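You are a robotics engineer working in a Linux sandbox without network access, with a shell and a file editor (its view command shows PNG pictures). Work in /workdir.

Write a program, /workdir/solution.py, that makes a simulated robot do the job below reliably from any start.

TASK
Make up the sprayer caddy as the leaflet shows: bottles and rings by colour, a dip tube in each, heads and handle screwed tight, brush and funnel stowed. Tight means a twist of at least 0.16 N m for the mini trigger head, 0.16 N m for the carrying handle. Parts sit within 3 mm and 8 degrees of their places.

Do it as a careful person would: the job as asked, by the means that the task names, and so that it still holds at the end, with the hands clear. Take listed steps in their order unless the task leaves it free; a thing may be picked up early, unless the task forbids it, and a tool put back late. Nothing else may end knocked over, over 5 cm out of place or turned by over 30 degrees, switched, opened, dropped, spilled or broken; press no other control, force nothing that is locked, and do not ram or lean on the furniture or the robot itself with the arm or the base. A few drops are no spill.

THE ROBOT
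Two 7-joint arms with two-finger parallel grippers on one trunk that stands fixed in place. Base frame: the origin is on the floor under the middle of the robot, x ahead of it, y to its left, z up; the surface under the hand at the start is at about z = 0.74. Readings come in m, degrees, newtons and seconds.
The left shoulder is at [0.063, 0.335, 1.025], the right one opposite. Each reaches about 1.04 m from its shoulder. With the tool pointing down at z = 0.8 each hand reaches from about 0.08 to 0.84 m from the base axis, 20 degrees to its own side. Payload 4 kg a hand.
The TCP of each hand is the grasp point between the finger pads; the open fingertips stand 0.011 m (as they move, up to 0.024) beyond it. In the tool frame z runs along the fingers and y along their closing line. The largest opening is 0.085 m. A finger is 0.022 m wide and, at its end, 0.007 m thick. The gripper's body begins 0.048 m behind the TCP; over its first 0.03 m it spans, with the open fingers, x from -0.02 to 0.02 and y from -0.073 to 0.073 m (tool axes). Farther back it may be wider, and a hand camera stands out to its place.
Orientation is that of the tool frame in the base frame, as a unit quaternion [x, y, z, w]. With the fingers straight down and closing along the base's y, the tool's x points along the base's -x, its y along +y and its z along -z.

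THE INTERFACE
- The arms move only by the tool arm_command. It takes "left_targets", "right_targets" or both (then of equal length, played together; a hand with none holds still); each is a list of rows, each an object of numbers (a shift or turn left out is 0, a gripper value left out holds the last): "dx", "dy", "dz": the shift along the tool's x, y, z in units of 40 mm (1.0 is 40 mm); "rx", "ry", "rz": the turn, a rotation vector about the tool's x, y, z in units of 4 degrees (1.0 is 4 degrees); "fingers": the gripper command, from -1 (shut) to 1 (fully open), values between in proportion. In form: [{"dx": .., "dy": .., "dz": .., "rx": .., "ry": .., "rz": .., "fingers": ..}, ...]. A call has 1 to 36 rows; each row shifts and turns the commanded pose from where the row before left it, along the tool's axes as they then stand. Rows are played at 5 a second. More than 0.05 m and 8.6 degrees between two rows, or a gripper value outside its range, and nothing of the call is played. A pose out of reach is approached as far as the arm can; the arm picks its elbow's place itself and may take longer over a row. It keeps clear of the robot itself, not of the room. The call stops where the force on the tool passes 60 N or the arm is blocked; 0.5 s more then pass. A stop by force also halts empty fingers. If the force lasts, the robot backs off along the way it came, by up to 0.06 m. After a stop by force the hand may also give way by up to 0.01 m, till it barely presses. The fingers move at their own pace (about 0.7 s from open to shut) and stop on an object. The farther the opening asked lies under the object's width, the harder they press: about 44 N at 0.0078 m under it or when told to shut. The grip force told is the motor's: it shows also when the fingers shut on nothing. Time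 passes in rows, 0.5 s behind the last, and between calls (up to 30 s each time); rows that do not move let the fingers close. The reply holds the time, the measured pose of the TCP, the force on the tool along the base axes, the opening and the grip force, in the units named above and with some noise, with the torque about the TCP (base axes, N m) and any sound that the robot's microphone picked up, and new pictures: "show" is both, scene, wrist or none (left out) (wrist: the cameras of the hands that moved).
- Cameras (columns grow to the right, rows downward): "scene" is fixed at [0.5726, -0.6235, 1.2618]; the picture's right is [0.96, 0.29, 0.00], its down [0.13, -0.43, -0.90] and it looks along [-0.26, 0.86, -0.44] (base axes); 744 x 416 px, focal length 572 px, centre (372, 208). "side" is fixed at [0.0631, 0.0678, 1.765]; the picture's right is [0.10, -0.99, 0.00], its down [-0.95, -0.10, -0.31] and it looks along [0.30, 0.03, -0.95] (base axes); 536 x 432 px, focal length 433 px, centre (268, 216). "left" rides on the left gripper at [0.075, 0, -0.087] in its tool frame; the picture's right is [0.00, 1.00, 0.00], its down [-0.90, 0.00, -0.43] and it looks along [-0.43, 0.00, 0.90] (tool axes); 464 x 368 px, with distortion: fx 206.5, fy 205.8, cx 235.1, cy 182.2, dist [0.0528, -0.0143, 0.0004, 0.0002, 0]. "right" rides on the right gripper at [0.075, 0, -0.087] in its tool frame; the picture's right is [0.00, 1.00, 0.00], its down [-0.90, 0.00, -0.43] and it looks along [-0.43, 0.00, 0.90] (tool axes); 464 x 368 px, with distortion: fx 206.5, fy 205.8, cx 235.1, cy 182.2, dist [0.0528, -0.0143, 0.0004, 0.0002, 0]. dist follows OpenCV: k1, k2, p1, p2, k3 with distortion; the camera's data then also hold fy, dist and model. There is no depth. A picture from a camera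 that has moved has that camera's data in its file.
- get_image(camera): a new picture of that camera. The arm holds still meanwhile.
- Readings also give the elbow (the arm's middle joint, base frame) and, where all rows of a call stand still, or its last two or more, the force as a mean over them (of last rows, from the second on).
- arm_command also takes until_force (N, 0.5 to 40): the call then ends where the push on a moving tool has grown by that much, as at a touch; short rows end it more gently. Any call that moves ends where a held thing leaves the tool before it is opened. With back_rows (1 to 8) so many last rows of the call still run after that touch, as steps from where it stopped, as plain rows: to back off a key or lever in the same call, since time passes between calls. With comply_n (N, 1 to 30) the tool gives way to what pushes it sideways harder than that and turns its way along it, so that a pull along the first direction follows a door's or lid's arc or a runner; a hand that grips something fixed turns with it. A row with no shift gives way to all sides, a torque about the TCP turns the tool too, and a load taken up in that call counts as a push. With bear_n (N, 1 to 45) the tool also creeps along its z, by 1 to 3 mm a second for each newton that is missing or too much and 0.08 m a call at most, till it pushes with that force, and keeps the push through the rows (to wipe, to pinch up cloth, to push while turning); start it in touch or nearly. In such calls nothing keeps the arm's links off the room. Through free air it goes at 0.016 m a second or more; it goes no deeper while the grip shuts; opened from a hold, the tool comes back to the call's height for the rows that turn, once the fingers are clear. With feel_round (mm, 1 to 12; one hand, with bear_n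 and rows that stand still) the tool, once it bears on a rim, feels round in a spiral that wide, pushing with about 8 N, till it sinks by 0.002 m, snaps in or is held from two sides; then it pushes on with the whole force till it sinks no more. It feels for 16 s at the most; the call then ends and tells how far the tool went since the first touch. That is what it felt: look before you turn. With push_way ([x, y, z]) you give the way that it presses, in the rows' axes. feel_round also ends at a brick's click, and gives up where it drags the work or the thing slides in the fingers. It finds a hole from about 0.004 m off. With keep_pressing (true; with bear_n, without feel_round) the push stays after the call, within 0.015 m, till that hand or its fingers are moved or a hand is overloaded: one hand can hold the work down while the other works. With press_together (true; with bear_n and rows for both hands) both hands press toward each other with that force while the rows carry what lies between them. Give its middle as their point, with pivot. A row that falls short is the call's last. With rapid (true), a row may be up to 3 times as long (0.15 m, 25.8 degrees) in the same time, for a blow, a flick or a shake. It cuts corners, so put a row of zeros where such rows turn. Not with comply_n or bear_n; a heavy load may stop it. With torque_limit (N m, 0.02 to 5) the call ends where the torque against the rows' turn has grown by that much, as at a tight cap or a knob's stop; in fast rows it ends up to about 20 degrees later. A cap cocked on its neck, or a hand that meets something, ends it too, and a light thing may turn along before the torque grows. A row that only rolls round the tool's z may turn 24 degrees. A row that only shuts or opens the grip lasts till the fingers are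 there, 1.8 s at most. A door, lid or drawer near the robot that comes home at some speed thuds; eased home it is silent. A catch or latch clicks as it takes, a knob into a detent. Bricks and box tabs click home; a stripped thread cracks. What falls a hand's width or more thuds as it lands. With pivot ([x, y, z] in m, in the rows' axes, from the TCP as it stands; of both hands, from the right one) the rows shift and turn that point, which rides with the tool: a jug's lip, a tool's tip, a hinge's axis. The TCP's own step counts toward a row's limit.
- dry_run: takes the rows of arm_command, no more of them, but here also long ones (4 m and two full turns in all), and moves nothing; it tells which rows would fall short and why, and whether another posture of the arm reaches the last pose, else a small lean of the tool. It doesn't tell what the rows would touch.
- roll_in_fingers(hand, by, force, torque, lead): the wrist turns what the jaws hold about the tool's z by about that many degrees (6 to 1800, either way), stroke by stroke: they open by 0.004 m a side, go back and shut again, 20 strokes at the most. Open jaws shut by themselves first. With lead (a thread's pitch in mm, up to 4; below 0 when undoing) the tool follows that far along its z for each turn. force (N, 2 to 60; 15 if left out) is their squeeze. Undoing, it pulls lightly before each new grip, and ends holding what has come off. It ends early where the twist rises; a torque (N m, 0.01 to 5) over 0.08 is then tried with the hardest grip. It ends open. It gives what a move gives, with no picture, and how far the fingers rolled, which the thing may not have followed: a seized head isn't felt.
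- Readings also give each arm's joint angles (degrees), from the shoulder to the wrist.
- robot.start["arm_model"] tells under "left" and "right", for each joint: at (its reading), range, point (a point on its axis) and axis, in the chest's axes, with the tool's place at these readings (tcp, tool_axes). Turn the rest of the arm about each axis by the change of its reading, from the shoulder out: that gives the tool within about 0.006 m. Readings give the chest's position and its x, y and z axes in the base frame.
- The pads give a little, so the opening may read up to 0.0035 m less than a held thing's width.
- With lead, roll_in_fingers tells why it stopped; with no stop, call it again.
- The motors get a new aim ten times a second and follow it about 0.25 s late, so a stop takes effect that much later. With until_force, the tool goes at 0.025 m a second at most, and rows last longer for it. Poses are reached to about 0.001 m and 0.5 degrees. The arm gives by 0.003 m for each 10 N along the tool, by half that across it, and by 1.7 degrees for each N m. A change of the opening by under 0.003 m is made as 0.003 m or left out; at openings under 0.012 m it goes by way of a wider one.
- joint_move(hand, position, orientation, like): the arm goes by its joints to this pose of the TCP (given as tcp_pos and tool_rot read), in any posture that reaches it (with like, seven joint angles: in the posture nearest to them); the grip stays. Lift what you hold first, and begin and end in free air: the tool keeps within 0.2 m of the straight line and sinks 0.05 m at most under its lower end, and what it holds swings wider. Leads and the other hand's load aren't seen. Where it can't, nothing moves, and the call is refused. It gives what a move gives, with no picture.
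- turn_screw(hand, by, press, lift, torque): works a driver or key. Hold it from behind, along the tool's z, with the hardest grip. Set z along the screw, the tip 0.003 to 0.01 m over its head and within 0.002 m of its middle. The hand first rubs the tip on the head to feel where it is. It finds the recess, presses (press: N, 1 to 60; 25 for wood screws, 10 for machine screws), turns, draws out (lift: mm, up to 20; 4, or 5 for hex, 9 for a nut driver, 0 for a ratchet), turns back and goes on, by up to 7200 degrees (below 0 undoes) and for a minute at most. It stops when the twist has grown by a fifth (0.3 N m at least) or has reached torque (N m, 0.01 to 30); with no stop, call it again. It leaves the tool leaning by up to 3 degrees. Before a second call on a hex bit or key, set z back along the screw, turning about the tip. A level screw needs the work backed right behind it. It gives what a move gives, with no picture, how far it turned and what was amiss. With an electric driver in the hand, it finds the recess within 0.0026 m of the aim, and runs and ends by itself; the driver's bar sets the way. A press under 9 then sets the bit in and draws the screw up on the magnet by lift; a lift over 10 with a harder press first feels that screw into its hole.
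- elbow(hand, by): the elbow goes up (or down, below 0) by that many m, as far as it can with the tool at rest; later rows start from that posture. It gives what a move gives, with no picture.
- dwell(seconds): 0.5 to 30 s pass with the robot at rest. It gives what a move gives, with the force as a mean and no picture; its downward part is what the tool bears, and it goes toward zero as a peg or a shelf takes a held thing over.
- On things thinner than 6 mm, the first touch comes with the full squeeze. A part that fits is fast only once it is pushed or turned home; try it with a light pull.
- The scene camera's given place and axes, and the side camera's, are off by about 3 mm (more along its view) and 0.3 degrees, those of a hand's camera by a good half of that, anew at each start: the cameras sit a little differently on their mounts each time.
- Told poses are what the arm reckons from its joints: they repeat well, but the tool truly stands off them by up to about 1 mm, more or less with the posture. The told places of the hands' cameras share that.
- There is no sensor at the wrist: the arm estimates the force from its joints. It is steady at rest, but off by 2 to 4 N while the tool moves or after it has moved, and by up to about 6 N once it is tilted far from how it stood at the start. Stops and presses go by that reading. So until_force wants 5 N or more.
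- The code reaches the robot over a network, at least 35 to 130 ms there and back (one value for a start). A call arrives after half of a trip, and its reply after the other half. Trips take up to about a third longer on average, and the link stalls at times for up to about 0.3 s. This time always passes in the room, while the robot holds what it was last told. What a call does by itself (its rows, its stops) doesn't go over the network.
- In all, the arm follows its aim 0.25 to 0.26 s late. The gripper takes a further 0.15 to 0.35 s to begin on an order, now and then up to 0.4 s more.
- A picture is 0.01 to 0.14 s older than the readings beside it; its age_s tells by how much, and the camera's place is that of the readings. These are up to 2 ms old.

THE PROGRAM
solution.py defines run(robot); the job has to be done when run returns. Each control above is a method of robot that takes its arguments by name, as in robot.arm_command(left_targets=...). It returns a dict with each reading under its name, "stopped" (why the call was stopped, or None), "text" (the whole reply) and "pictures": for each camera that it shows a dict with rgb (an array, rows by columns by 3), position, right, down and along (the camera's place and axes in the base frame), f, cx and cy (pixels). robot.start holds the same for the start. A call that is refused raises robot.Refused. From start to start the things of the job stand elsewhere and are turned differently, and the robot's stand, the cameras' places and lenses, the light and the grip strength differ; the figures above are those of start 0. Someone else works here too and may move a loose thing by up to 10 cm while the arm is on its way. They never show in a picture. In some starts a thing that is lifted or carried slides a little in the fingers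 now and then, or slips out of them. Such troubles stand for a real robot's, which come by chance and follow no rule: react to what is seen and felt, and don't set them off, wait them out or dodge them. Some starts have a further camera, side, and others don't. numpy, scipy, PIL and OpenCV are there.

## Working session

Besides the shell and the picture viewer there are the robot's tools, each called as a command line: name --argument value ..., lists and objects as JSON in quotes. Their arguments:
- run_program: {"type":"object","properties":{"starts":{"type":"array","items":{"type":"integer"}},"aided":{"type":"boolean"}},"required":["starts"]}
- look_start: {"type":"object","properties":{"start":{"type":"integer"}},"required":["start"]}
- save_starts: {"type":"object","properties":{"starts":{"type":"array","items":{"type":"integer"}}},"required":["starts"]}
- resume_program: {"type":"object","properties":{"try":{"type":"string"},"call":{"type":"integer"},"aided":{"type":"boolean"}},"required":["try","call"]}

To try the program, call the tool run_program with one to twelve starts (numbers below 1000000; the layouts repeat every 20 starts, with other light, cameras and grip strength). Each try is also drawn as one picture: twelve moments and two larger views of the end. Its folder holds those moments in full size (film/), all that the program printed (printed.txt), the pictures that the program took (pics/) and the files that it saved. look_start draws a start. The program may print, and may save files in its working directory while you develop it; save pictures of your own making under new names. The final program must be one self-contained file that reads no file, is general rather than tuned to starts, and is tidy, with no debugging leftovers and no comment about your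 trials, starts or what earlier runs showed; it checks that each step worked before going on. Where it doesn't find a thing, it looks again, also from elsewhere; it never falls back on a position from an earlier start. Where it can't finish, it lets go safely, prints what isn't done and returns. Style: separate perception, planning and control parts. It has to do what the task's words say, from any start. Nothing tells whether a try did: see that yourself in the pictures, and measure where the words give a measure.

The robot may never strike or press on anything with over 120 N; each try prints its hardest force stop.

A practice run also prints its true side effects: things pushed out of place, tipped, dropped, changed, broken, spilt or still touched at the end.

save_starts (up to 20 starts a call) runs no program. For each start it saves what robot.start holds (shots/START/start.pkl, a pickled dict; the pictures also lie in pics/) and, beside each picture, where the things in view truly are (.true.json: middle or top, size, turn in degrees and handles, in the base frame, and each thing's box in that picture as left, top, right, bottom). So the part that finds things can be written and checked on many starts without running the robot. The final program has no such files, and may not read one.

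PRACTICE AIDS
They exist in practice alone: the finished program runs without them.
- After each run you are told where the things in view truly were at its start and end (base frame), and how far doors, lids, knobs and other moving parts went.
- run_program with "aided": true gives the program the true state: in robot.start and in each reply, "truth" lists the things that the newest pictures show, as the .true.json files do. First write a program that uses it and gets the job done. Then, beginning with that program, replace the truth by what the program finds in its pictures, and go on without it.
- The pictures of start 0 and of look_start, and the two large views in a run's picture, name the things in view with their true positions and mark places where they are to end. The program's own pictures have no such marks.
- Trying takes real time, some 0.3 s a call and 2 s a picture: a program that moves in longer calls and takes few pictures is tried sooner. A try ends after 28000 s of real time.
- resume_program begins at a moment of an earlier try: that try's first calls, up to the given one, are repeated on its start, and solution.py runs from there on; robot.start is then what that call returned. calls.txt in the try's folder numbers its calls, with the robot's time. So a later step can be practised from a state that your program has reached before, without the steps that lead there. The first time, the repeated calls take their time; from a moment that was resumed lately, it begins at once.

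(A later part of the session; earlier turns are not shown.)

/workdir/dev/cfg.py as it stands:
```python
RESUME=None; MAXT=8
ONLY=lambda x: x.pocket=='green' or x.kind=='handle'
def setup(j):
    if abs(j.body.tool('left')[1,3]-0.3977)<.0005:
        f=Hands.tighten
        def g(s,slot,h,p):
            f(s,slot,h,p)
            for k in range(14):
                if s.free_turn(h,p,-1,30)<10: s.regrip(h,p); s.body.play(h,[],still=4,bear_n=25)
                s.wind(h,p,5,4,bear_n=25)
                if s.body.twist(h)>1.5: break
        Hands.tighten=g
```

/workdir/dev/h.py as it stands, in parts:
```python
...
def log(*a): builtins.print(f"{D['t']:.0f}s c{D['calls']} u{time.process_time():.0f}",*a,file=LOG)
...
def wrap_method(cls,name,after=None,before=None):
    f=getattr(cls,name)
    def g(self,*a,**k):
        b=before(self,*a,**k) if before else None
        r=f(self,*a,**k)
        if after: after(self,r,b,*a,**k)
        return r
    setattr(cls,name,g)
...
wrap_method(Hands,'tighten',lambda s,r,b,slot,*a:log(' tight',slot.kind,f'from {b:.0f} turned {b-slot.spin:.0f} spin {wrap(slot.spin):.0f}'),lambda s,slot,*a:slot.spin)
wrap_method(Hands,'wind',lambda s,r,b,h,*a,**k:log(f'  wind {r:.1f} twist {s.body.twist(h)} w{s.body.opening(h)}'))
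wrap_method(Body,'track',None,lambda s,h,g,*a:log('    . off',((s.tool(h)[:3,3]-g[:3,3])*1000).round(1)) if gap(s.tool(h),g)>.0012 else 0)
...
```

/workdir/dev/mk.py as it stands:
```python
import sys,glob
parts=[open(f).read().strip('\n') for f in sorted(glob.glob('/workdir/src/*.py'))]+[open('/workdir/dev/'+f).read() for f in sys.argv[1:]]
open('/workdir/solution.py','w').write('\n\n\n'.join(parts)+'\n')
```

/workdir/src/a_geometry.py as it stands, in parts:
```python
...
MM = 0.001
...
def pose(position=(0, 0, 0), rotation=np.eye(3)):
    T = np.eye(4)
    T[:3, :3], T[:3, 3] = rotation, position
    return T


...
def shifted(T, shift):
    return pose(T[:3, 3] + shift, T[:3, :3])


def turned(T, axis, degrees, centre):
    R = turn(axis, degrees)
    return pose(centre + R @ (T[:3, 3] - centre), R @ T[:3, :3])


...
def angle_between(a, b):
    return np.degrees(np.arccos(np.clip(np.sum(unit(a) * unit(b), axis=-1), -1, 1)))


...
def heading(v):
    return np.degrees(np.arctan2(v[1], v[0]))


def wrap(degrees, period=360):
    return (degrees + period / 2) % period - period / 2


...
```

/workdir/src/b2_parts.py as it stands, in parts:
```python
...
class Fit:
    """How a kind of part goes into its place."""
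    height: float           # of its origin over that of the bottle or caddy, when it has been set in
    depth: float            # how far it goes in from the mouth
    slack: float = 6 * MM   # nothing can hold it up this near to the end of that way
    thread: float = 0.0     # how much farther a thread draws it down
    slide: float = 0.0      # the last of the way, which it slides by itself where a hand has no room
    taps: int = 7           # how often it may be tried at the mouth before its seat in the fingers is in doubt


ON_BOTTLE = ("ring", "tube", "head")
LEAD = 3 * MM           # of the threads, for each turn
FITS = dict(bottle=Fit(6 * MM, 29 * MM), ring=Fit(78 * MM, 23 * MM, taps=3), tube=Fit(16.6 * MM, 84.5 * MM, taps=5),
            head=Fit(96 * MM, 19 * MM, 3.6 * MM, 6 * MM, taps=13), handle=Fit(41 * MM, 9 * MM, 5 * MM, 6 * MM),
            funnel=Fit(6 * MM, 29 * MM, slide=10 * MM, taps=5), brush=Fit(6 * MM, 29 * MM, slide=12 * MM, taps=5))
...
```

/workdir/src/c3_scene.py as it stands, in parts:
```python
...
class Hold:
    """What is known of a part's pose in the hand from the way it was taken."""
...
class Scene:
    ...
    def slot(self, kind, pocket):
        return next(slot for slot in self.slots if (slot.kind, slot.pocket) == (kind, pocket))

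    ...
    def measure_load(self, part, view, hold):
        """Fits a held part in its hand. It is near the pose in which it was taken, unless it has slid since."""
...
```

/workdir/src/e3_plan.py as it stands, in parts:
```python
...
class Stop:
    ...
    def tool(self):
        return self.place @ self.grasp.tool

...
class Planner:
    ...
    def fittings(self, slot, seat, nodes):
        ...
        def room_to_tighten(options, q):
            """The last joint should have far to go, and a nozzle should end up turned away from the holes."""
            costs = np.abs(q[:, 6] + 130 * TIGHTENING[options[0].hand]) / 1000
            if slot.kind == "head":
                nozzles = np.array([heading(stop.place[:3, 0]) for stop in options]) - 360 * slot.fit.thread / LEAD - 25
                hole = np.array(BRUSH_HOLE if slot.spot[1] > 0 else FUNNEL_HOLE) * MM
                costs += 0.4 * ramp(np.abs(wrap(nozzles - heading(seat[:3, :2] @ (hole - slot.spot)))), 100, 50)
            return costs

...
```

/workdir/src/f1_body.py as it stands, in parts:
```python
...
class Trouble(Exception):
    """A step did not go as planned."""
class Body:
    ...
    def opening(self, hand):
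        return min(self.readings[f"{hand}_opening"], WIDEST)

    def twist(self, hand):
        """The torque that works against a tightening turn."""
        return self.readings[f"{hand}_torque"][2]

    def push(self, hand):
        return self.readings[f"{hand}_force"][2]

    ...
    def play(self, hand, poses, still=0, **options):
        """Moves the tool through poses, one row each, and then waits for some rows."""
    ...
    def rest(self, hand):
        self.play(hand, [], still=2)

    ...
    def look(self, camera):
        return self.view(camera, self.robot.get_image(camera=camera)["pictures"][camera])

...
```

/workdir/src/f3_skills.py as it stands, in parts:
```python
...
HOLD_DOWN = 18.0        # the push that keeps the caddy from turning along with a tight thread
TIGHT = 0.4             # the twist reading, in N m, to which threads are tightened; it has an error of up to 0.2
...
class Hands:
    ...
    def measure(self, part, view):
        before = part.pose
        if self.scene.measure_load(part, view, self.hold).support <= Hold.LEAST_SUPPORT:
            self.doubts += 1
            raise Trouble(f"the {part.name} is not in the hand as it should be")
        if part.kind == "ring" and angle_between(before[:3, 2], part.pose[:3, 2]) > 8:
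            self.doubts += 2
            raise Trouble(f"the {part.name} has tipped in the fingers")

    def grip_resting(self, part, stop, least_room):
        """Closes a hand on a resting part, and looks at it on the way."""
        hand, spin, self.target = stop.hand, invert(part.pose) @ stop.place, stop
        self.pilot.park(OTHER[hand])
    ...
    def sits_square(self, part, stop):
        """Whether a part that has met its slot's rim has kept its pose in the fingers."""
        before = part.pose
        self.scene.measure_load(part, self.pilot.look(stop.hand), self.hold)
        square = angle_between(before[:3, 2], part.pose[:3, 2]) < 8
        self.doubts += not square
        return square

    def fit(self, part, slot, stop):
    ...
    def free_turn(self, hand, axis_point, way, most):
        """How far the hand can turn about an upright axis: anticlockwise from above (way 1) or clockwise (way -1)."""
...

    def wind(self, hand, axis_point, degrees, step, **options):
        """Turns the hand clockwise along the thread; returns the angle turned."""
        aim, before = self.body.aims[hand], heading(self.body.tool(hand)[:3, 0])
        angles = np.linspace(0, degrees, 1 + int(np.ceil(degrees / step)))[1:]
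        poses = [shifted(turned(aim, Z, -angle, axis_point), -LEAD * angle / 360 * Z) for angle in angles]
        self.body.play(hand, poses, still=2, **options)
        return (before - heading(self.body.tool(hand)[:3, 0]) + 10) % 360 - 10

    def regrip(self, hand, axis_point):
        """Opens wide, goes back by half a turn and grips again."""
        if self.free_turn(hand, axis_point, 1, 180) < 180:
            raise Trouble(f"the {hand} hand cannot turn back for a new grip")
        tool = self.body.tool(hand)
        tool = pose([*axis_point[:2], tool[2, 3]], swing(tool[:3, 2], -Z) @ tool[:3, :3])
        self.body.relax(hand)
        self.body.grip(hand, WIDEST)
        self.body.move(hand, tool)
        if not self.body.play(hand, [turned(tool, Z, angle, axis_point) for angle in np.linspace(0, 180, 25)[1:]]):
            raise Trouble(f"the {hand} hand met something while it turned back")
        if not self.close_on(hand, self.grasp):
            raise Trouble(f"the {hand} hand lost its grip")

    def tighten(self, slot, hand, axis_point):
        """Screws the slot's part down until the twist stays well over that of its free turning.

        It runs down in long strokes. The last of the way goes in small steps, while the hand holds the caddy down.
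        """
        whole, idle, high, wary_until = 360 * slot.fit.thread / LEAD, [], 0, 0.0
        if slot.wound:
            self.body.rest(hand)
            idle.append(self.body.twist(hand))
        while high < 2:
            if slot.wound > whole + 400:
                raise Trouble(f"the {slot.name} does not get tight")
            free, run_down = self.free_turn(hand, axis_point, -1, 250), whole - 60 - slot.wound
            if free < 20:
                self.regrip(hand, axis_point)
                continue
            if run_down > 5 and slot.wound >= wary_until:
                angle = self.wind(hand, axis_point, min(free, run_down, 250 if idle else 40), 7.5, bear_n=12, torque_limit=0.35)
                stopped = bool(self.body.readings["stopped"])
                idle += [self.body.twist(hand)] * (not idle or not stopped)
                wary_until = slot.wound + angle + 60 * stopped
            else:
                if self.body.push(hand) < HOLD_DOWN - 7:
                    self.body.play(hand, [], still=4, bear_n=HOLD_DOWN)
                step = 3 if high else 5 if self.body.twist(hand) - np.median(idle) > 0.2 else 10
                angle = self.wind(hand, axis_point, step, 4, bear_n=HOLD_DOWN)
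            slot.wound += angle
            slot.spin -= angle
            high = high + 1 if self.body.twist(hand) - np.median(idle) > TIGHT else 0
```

```bash
cd /workdir && python3 - <<'EOF'
import re
p='src/b2_parts.py'; s=open(p).read()
s=s.replace('''    thread: float = 0.0     # how much farther a thread draws it down
    slide: float = 0.0      # the last of the way, which it slides by itself where a hand has no room
    taps: int = 7           # how often it may be tried at the mouth before its seat in the fingers is in doubt
''','''    thread: float = 0.0     # how much farther a thread draws it down
    winding: float = 0.0    # and the angle that this takes
    slide: float = 0.0      # the last of the way, which it slides by itself where a hand has no room
    taps: int = 7           # how often it may be tried at the mouth before its seat in the fingers is in doubt
''')
s=s.replace('''LEAD = 3 * MM           # of the threads, for each turn
''','')
s=s.replace('''head=Fit(96 * MM, 19 * MM, 3.6 * MM, 6 * MM, taps=13), handle=Fit(41 * MM, 9 * MM, 5 * MM, 6 * MM),''',
'''head=Fit(96 * MM, 19 * MM, 3.6 * MM, 6 * MM, 720, taps=13), handle=Fit(41.5 * MM, 8.5 * MM, 5 * MM, 3.75 * MM, 1080),''')
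open(p,'w').write(s)
p='src/e3_plan.py'; s=open(p).read()
s=s.replace("- 360 * slot.fit.thread / LEAD - 25","- slot.fit.winding - 25")
open(p,'w').write(s)
p='src/f3_skills.py'; s=open(p).read()
s=s.replace('''        before = part.pose
        if self.scene.measure_load(part, view, self.hold).support <= Hold.LEAST_SUPPORT:
            self.doubts += 1
            raise Trouble(f"the {part.name} is not in the hand as it should be")
        if part.kind == "ring" and angle_between(before[:3, 2], part.pose[:3, 2]) > 8:
            self.doubts += 2
            raise Trouble(f"the {part.name} has tipped in the fingers")
''','''        if self.scene.measure_load(part, view, self.hold).support <= Hold.LEAST_SUPPORT:
            self.doubts += 1
            raise Trouble(f"the {part.name} is not in the hand as it should be")
        if part.kind in ("ring", "handle") and self.grasp.final and self.tipped(part):
            self.doubts += 2
            raise Trouble(f"the {part.name} has tipped in the fingers")

    def tipped(self, part):
        return angle_between(self.grasp.tool[2, :3], part.pose[:3, 2]) > 8
''')
s=s.replace('''        before = part.pose
        self.scene.measure_load(part, self.pilot.look(stop.hand), self.hold)
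        square = angle_between(before[:3, 2], part.pose[:3, 2]) < 8
        self.doubts += not square
        return square
''','''        self.scene.measure_load(part, self.pilot.look(stop.hand), self.hold)
        self.doubts += self.tipped(part)
        return not self.tipped(part)
''')
a=s.index('    def wind(self'); b=s.index('    def regrip')
s=s[:a]+'''    def wind(self, slot, hand, axis_point, degrees, step, **options):
        """Turns the hand clockwise along the slot's thread."""
        aim, before = self.body.aims[hand], heading(self.body.tool(hand)[:3, 0])
        angles = np.linspace(0, degrees, 1 + int(np.ceil(degrees / step)))[1:]
        poses = [shifted(turned(aim, Z, -angle, axis_point), -slot.fit.thread * angle / slot.fit.winding * Z) for angle in angles]
        self.body.play(hand, poses, still=2, **options)
        angle = (before - heading(self.body.tool(hand)[:3, 0]) + 10) % 360 - 10
        slot.wound += angle
        slot.spin -= angle

'''+s[b:]
a=s.index('        whole, idle, high, wary_until')
s=s[:a]+'''        idle, high, wary_until = [], 0, 0.0
        if slot.wound:
            self.body.rest(hand)
            idle.append(self.body.twist(hand))
        while high < 2:
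            free, to_go = self.free_turn(hand, axis_point, -1, 250), slot.fit.winding - slot.wound
            if to_go < -800:
                raise Trouble(f"the {slot.name} does not get tight")
            if free < 20:
                self.regrip(hand, axis_point)
                continue
            if to_go > 65 and slot.wound >= wary_until:
                self.wind(slot, hand, axis_point, min(free, to_go - 60, 250 if idle else 40), 7.5, bear_n=12, torque_limit=0.35)
                stopped = bool(self.body.readings["stopped"])
                idle += [self.body.twist(hand)] * (not idle or not stopped)
                wary_until = slot.wound + 60 * stopped
            else:
                if self.body.push(hand) < HOLD_DOWN - 7:
                    self.body.play(hand, [], still=4, bear_n=HOLD_DOWN)
                near = self.body.twist(hand) - np.median(idle) > TIGHT / 2 or abs(wrap(to_go)) < 15
                self.wind(slot, hand, axis_point, 4 if near else 10, 4, bear_n=HOLD_DOWN)
            rise = self.body.twist(hand) - np.median(idle)
            high = high + 1 + (rise > 1.7 * TIGHT) if rise > TIGHT else 0
'''
open(p,'w').write(s)
p='dev/h.py'; s=open(p).read()
s=s.replace('''wrap_method(Hands,'wind',lambda s,r,b,h,*a,**k:log(f'  wind {r:.1f} twist {s.body.twist(h)} w{s.body.opening(h)}'))''','''wrap_method(Hands,'wind',lambda s,r,b,slot,h,*a,**k:log(f'  wind {slot.wound:.1f} twist {s.body.twist(h)} w{s.body.opening(h)}'))''')
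open(p,'w').write(s)
EOF
grep -n "LEAD" src/*.py dev/t8.py; cat src/a_geometry.py | sed -n 1,103p | grep -n "def " ; cat dev/t8.py
```

```text
24:def unit(v):
29:def turn(axis, degrees):
33:def pose(position=(0, 0, 0), rotation=np.eye(3)):
39:def invert(T):
43:def carry(T, points):
47:def shifted(T, shift):
51:def turned(T, axis, degrees, centre):
56:def rotation_vector(R):
60:def angle_between(a, b):
64:def turn_between(A, B):
68:def gap(A, B):
72:def heading(v):
76:def wrap(degrees, period=360):
80:def swing(a, b):
88:def spins(turns, count=24):
94:def orthonormal(R):
99:def blend(A, B, share):
from dv import *
def settle(t):
    low=carry(t.pose,t.shape.corners)[:,2].min()
    if low<TABLE or (t.kind!='head' and low<TABLE+.003): t.pose=shifted(t.pose,(TABLE-low)*Z)
    return t
def world(s):
    yw,T=pickle.load(open(f'/workdir/dev/world{s}.pkl','rb')); things=[settle(make(k,p,c)) for k,p,c in T]; S=load(s)[0]['start']
    rack=things[2]
    things.append(Thing('fixture',Shape([Solid(box((60,450),(-300,-70),(0,125))),Solid(box((330,600),(-500,-170),(0,300)))]),rack.pose))
    return yw,things,{h:Arm(S['arm_model'][h],S) for h in HANDS}
DBG={}
def desc(st):
    T=st.place@st.grasp.tool; return f"{angle_between(T[:3,2],-Z):.0f}°w{st.grasp.width/MM:.0f}"
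def sim(s,routes=True,kinds=None):
    yw,things,arms=world(s); caddy=things[0]; out=[]
    P={h:Posture(arms[h].solve(PARKED[h])[0][0],PARKED[h],WIDEST) for h in HANDS}; nj=[0,0]
    def space(h,other=None):
        o=other or P[OTHER[h]]; return Space(arms[h],[t for t in things if not t.hand]+o.bodies(),yw,np.vstack([arms[OTHER[h]].balls(o.joints)[0],arms[OTHER[h]].trunk]))
    def go(h,goal,what):
        if routes:
            sp=space(h); r=Router(sp,P[h],goal).find()
            if r is None: out.append(f'NOROUTE({what})'); sp.things=[t.at(t.pose) for t in sp.things]; DBG.setdefault('r',[]).append((sp,Posture(P[h].joints,P[h].tool,P[h].opening,P[h].load and P[h].load.at(P[h].load.pose,h)),goal))
            else: nj[any(l.joints is not None for l in r)]+=1
        setp(h,goal)
    def setp(h,goal): P[h].tool=goal; P[h].joints=arms[h].solve(goal)[0][0]
    def park(h,goals):
        T=PARKED[h]
        if gap(P[h].tool,T)>.001: go(h,T,'park')
    slots=[Slot(k,c) for k in('bottle','ring','tube','head') for c in POCKETS]+[Slot(k) for k in('handle','funnel','brush')]; used=set(); bottles={}
    J=lambda:{h:P[h].joints for h in HANDS}
    for kind in FITS:
      todo=[x for x in slots if x.kind==kind]; t0=time.time(); out.append(f'| {kind}')
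      while todo:
        opts=[]
        for det in (False,True):
         for slot in todo if kind in('bottle','ring') else todo[:1]:
          seat=(bottles[slot.pocket].pose@pose([0,0,slot.fit.height]) if kind in('ring','tube','head') else caddy.pose@pose([*slot.spot,slot.fit.height]))
          for part in [t for t in things if t.kind==kind and t.colour==slot.colour and t not in used]:
            if kinds and kind not in kinds: opts.append((0,slot,seat,part,None)); break
            pl=Planner(arms,things,yw,J(),part); plan=pl.plan(slot,seat,detours=det)
            opts.append((plan.cost,slot,seat,part,plan)); 
            if plan.cost<(2.4 if kind=='head' else 0.8): break
          if opts[-1][0]<0.8: break
         if min(o[0] for o in opts)<3.5: break
        c,slot,seat,part,plan=min(opts,key=lambda o:o[0]); todo.remove(slot); used.add(part)
        if plan is None: pass
        elif plan.start is None:
            pl=Planner(arms,[t.at(t.pose) for t in things if t is not part],yw,J(),part.at(part.pose)); DBG[kind]=pl,slot,seat; out.append(f'NOPLAN({len(pl.picks(pl.nodes,part.pose))},{len(pl.fittings(slot,seat,pl.nodes))})')
        else:
          txt=f'{c:.1f}'
          for _ in range(3):
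            a=plan.start; h=a.hand; park(OTHER[h],[a.backed_off]); P[h].opening=a.opening; go(h,a.backed_off,'pick'); setp(h,a.clear); P[h].opening=a.grasp.width
            part.hand=h; part.pose=invert(a.grasp.tool); P[h].load=part; g=a.grasp; txt+=f'{h[0]}{desc(a)}'
            for _ in range(3):
                b=Planner(arms,things,yw,J(),part).plan(slot,seat,g).step
                if not isinstance(b,Meeting): break
                park(b.taker,[b.place@g.tool]); go(h,b.place@g.tool,'give'); P[b.taker].opening=b.grasp.width+.014; go(b.taker,advanced(b.place@b.grasp.tool,-BACK_OFF),'take'); setp(b.taker,b.place@b.grasp.tool)
                P[h].load=None; P[h].opening=g.width+.014; setp(h,advanced(P[h].tool,-BACK_OFF-.02)); g=b.grasp; part.hand=b.taker; part.pose=invert(g.tool); P[b.taker].load=part; P[b.taker].opening=g.width; park(h,[P[b.taker].tool]); h=b.taker; txt+=f'>{h[0]}'
            if b is None: txt+='LOST'; P[h].load=None; break
            park(OTHER[h],[b.clear]); go(h,b.clear,'place'); setp(h,b.backed_off); P[h].opening=b.opening; P[h].load=None; txt+='' if b.way[2]>.015 else 's'
            if b.in_slot:
                seat=shifted(b.place,-slot.fit.slide*Z)
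                if kind in('funnel','brush'): txt+='='+desc(b)
                break
            part.hand=None; part.pose=b.place; txt+=f'_DOWN{b.place[:2,3].round(2)}{b.place[2,2]:.0f}_'; plan=Planner(arms,things,yw,J(),part).plan(slot,seat)
            if plan.start is None: txt+='LOST'; break
          out.append(txt)
        part.hand=None; part.pose=shifted(seat,-slot.fit.thread*Z)
        if kind=='bottle': bottles[slot.pocket]=part
        if kind=='head': part.pose=pose(part.pose[:3,3],caddy.pose[:3,:3]@turn(Z,180*(slot.spot[0]<0)))
        if kind=='handle': part.pose=pose(part.pose[:3,3],caddy.pose[:3,:3])
      if kinds and kind not in kinds: out.pop()
      else: out.append(f't{time.time()-t0:.0f}')
    print(s,' '.join(out),nj,flush=True)
if __name__=='__main__':
    for s in eval(sys.argv[1]): sim(s,kinds=sys.argv[2].split(',') if len(sys.argv)>2 else None)
```

```bash
cd /workdir && printf 'RESUME=None; MAXT=30\nONLY=lambda x: True\n' > dev/cfg.py && python3 dev/mk.py h.py && cd dev && cat dv.py | head -20; (time python3 t8.py "range(0,10)" handle,funnel,brush) > /tmp/a.txt 2>&1 & cd /workdir/dev; (time python3 t8.py "range(10,20)" handle,funnel,brush) > /tmp/b.txt 2>&1; wait; cat /tmp/a.txt /tmp/b.txt
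```

```text
"""development helpers for perception"""
import os; os.environ["OMP_NUM_THREADS"]=os.environ["OPENBLAS_NUM_THREADS"]="1"
import sys,pickle,glob,time,os
sys.path.insert(0,'/workdir/dev')
for f in [f[9:] for f in sorted(glob.glob('/workdir/src/*.py'))]: exec(compile(open('/workdir/'+f).read(),'/workdir/'+f,'exec'))
from mont import montage
np.set_printoptions(precision=3,suppress=True,linewidth=170)
def load(r):
    if isinstance(r,int): r=f"01{6+r//10}_start{r}/"[:-1]; return pickle.load(open(f"/workdir/runs/{r}/log.pkl","rb"))
    return pickle.load(open(sorted(glob.glob(f"/workdir/runs/{r}*/log.pkl"))[0],"rb"))
def mkview(p,mount=None):
    st=p['state']; tools={h:pose(st[h+'_tcp_pos'],Rotation.from_quat(st[h+'_tool_rot']).as_matrix()) for h in('left','right')}
    return View(p,np.eye(4) if mount is None else mount,p['cam'] if p['cam'] in tools else None,tools,{h:st[h+'_opening'] for h in tools})
def overlay(view,things,others=(),sc=3,around=None,half=None,size=None):
    im=cv2.resize(view.rgb,None,fx=sc,fy=sc,interpolation=cv2.INTER_CUBIC); allp=[]
    for t in things:
        _,px,_,_,_=visible_edges(view,t,list(things)+list(others),step=1.5); allp.append(px)
        for u in px: cv2.circle(im,tuple(np.round(((u+.5)*sc-.5)*16).astype(int)),10,(255,0,255),-1,cv2.LINE_AA,4)
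    if around is not None:
        c,d=view.project(np.array(around)); r=half*view.focal[0]/d*sc; c=(c+.5)*sc-.5; k=size/(2*r)
0 | handle 1.5l3°w14>r t2 | funnel 0.7l0°w5=0°w5 t2 | brush 0.3l0°w15=0°w15 t4 [8, 2]
1 | handle 3.3l6°w14_DOWN[0.37 0.21]-0_r5°w14>l t9 | funnel 0.6l0°w5=0°w5 t1 | brush 0.3l0°w15=0°w15 t3 [7, 5]
2 | handle 3.3l17°w14_DOWN[0.33 0.09]-0_r5°w14>l t8 | funnel 0.7l3°w5=0°w5 t1 | brush 0.4l0°w15=0°w15 t3 [7, 5]
3 | handle 1.9l3°w14>rs t1 | funnel 2.1r37°w44>l=0°w5 t4 | brush 0.3l0°w15=0°w15 t3 [7, 5]
4 | handle 2.3l6°w14_DOWN[0.37 0.29]1_l0°w16 t2 | funnel 0.6l1°w5=0°w5 t1 | brush 0.3l0°w15=0°w15 t4 [8, 0]
5 | handle 1.4l15°w14>r t2 | funnel 0.8r0°w5=0°w5 t2 | brush 0.3r0°w15=0°w15 t4 [8, 1]
6 | handle 1.4l4°w14>r t1 | funnel 0.6r0°w5=0°w5 t2 | brush 0.3r0°w15=0°w15 t4 [6, 3]
7 | handle 3.5l17°w14_DOWN[0.35 0.14]-0_r5°w14>l t7 | funnel 0.7l0°w5=0°w5 t1 | brush 0.4l0°w15=0°w15 t3 [7, 5]
8 | handle 1.4l3°w14>rs t1 | funnel 0.7r4°w5=0°w5 t1 | brush 0.4l0°w15=0°w15 t3 [7, 3]
9 | handle 1.4l15°w14>r t1 | funnel 0.7l0°w5=0°w5 t1 | brush 0.2r0°w15=0°w15 t3 [8, 3]

real	1m23.888s
user	1m22.811s
sys	0m0.221s
10 | handle 1.7l5°w14>rs t2 | funnel 0.7r4°w5=0°w5 t2 | brush 0.4l0°w15=0°w15 t3 [8, 2]
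11 | handle 1.6l3°w14>rs t1 | funnel 0.6r2°w5=0°w5 t1 | brush 0.4l0°w15=0°w15 t3 [8, 2]
12 | handle 1.3l5°w14>r t1 | funnel 0.8l0°w5=0°w5 t2 | brush 0.2r0°w15=0°w15 t4 [10, 1]
13 | handle 1.4l6°w14>r t1 | funnel 0.6r1°w5=0°w5 t2 | brush 0.3r0°w15=0°w15 t4 [8, 1]
14 | handle 1.3l5°w14>rs t1 | funnel 0.6r0°w5=0°w5 t1 | brush 0.4l0°w15=0°w15 t3 [8, 2]
15 | handle 1.6l15°w14>r t1 | funnel 0.6r0°w5=0°w5 t1 | brush 0.3r0°w15=0°w15 t4 [5, 4]
16 | handle 3.4l17°w14_DOWN[0.35 0.09]-0_r5°w14>l t8 | funnel 0.6l1°w5=0°w5 t1 | brush 0.4l0°w15=0°w15 t3 [8, 4]
17 | handle 1.7r29°w14>l t1 | funnel 0.6r3°w5=0°w5 t1 | brush 0.5l0°w15=0°w15 t3 [9, 2]
18 | handle 1.5l23°w14>r t1 | funnel 0.7r0°w5=0°w5 t1 | brush 0.4l0°w15=0°w15 t5 [7, 3]
19 | handle 2.4l5°w14_DOWN[0.45 0.41]1_l0°w16 t2 | funnel 1.9r18°w44>l=0°w5 t3 | brush 0.3l0°w15=0°w15 t3 [9, 3]

real	1m11.170s
user	1m10.559s
sys	0m0.175s
```

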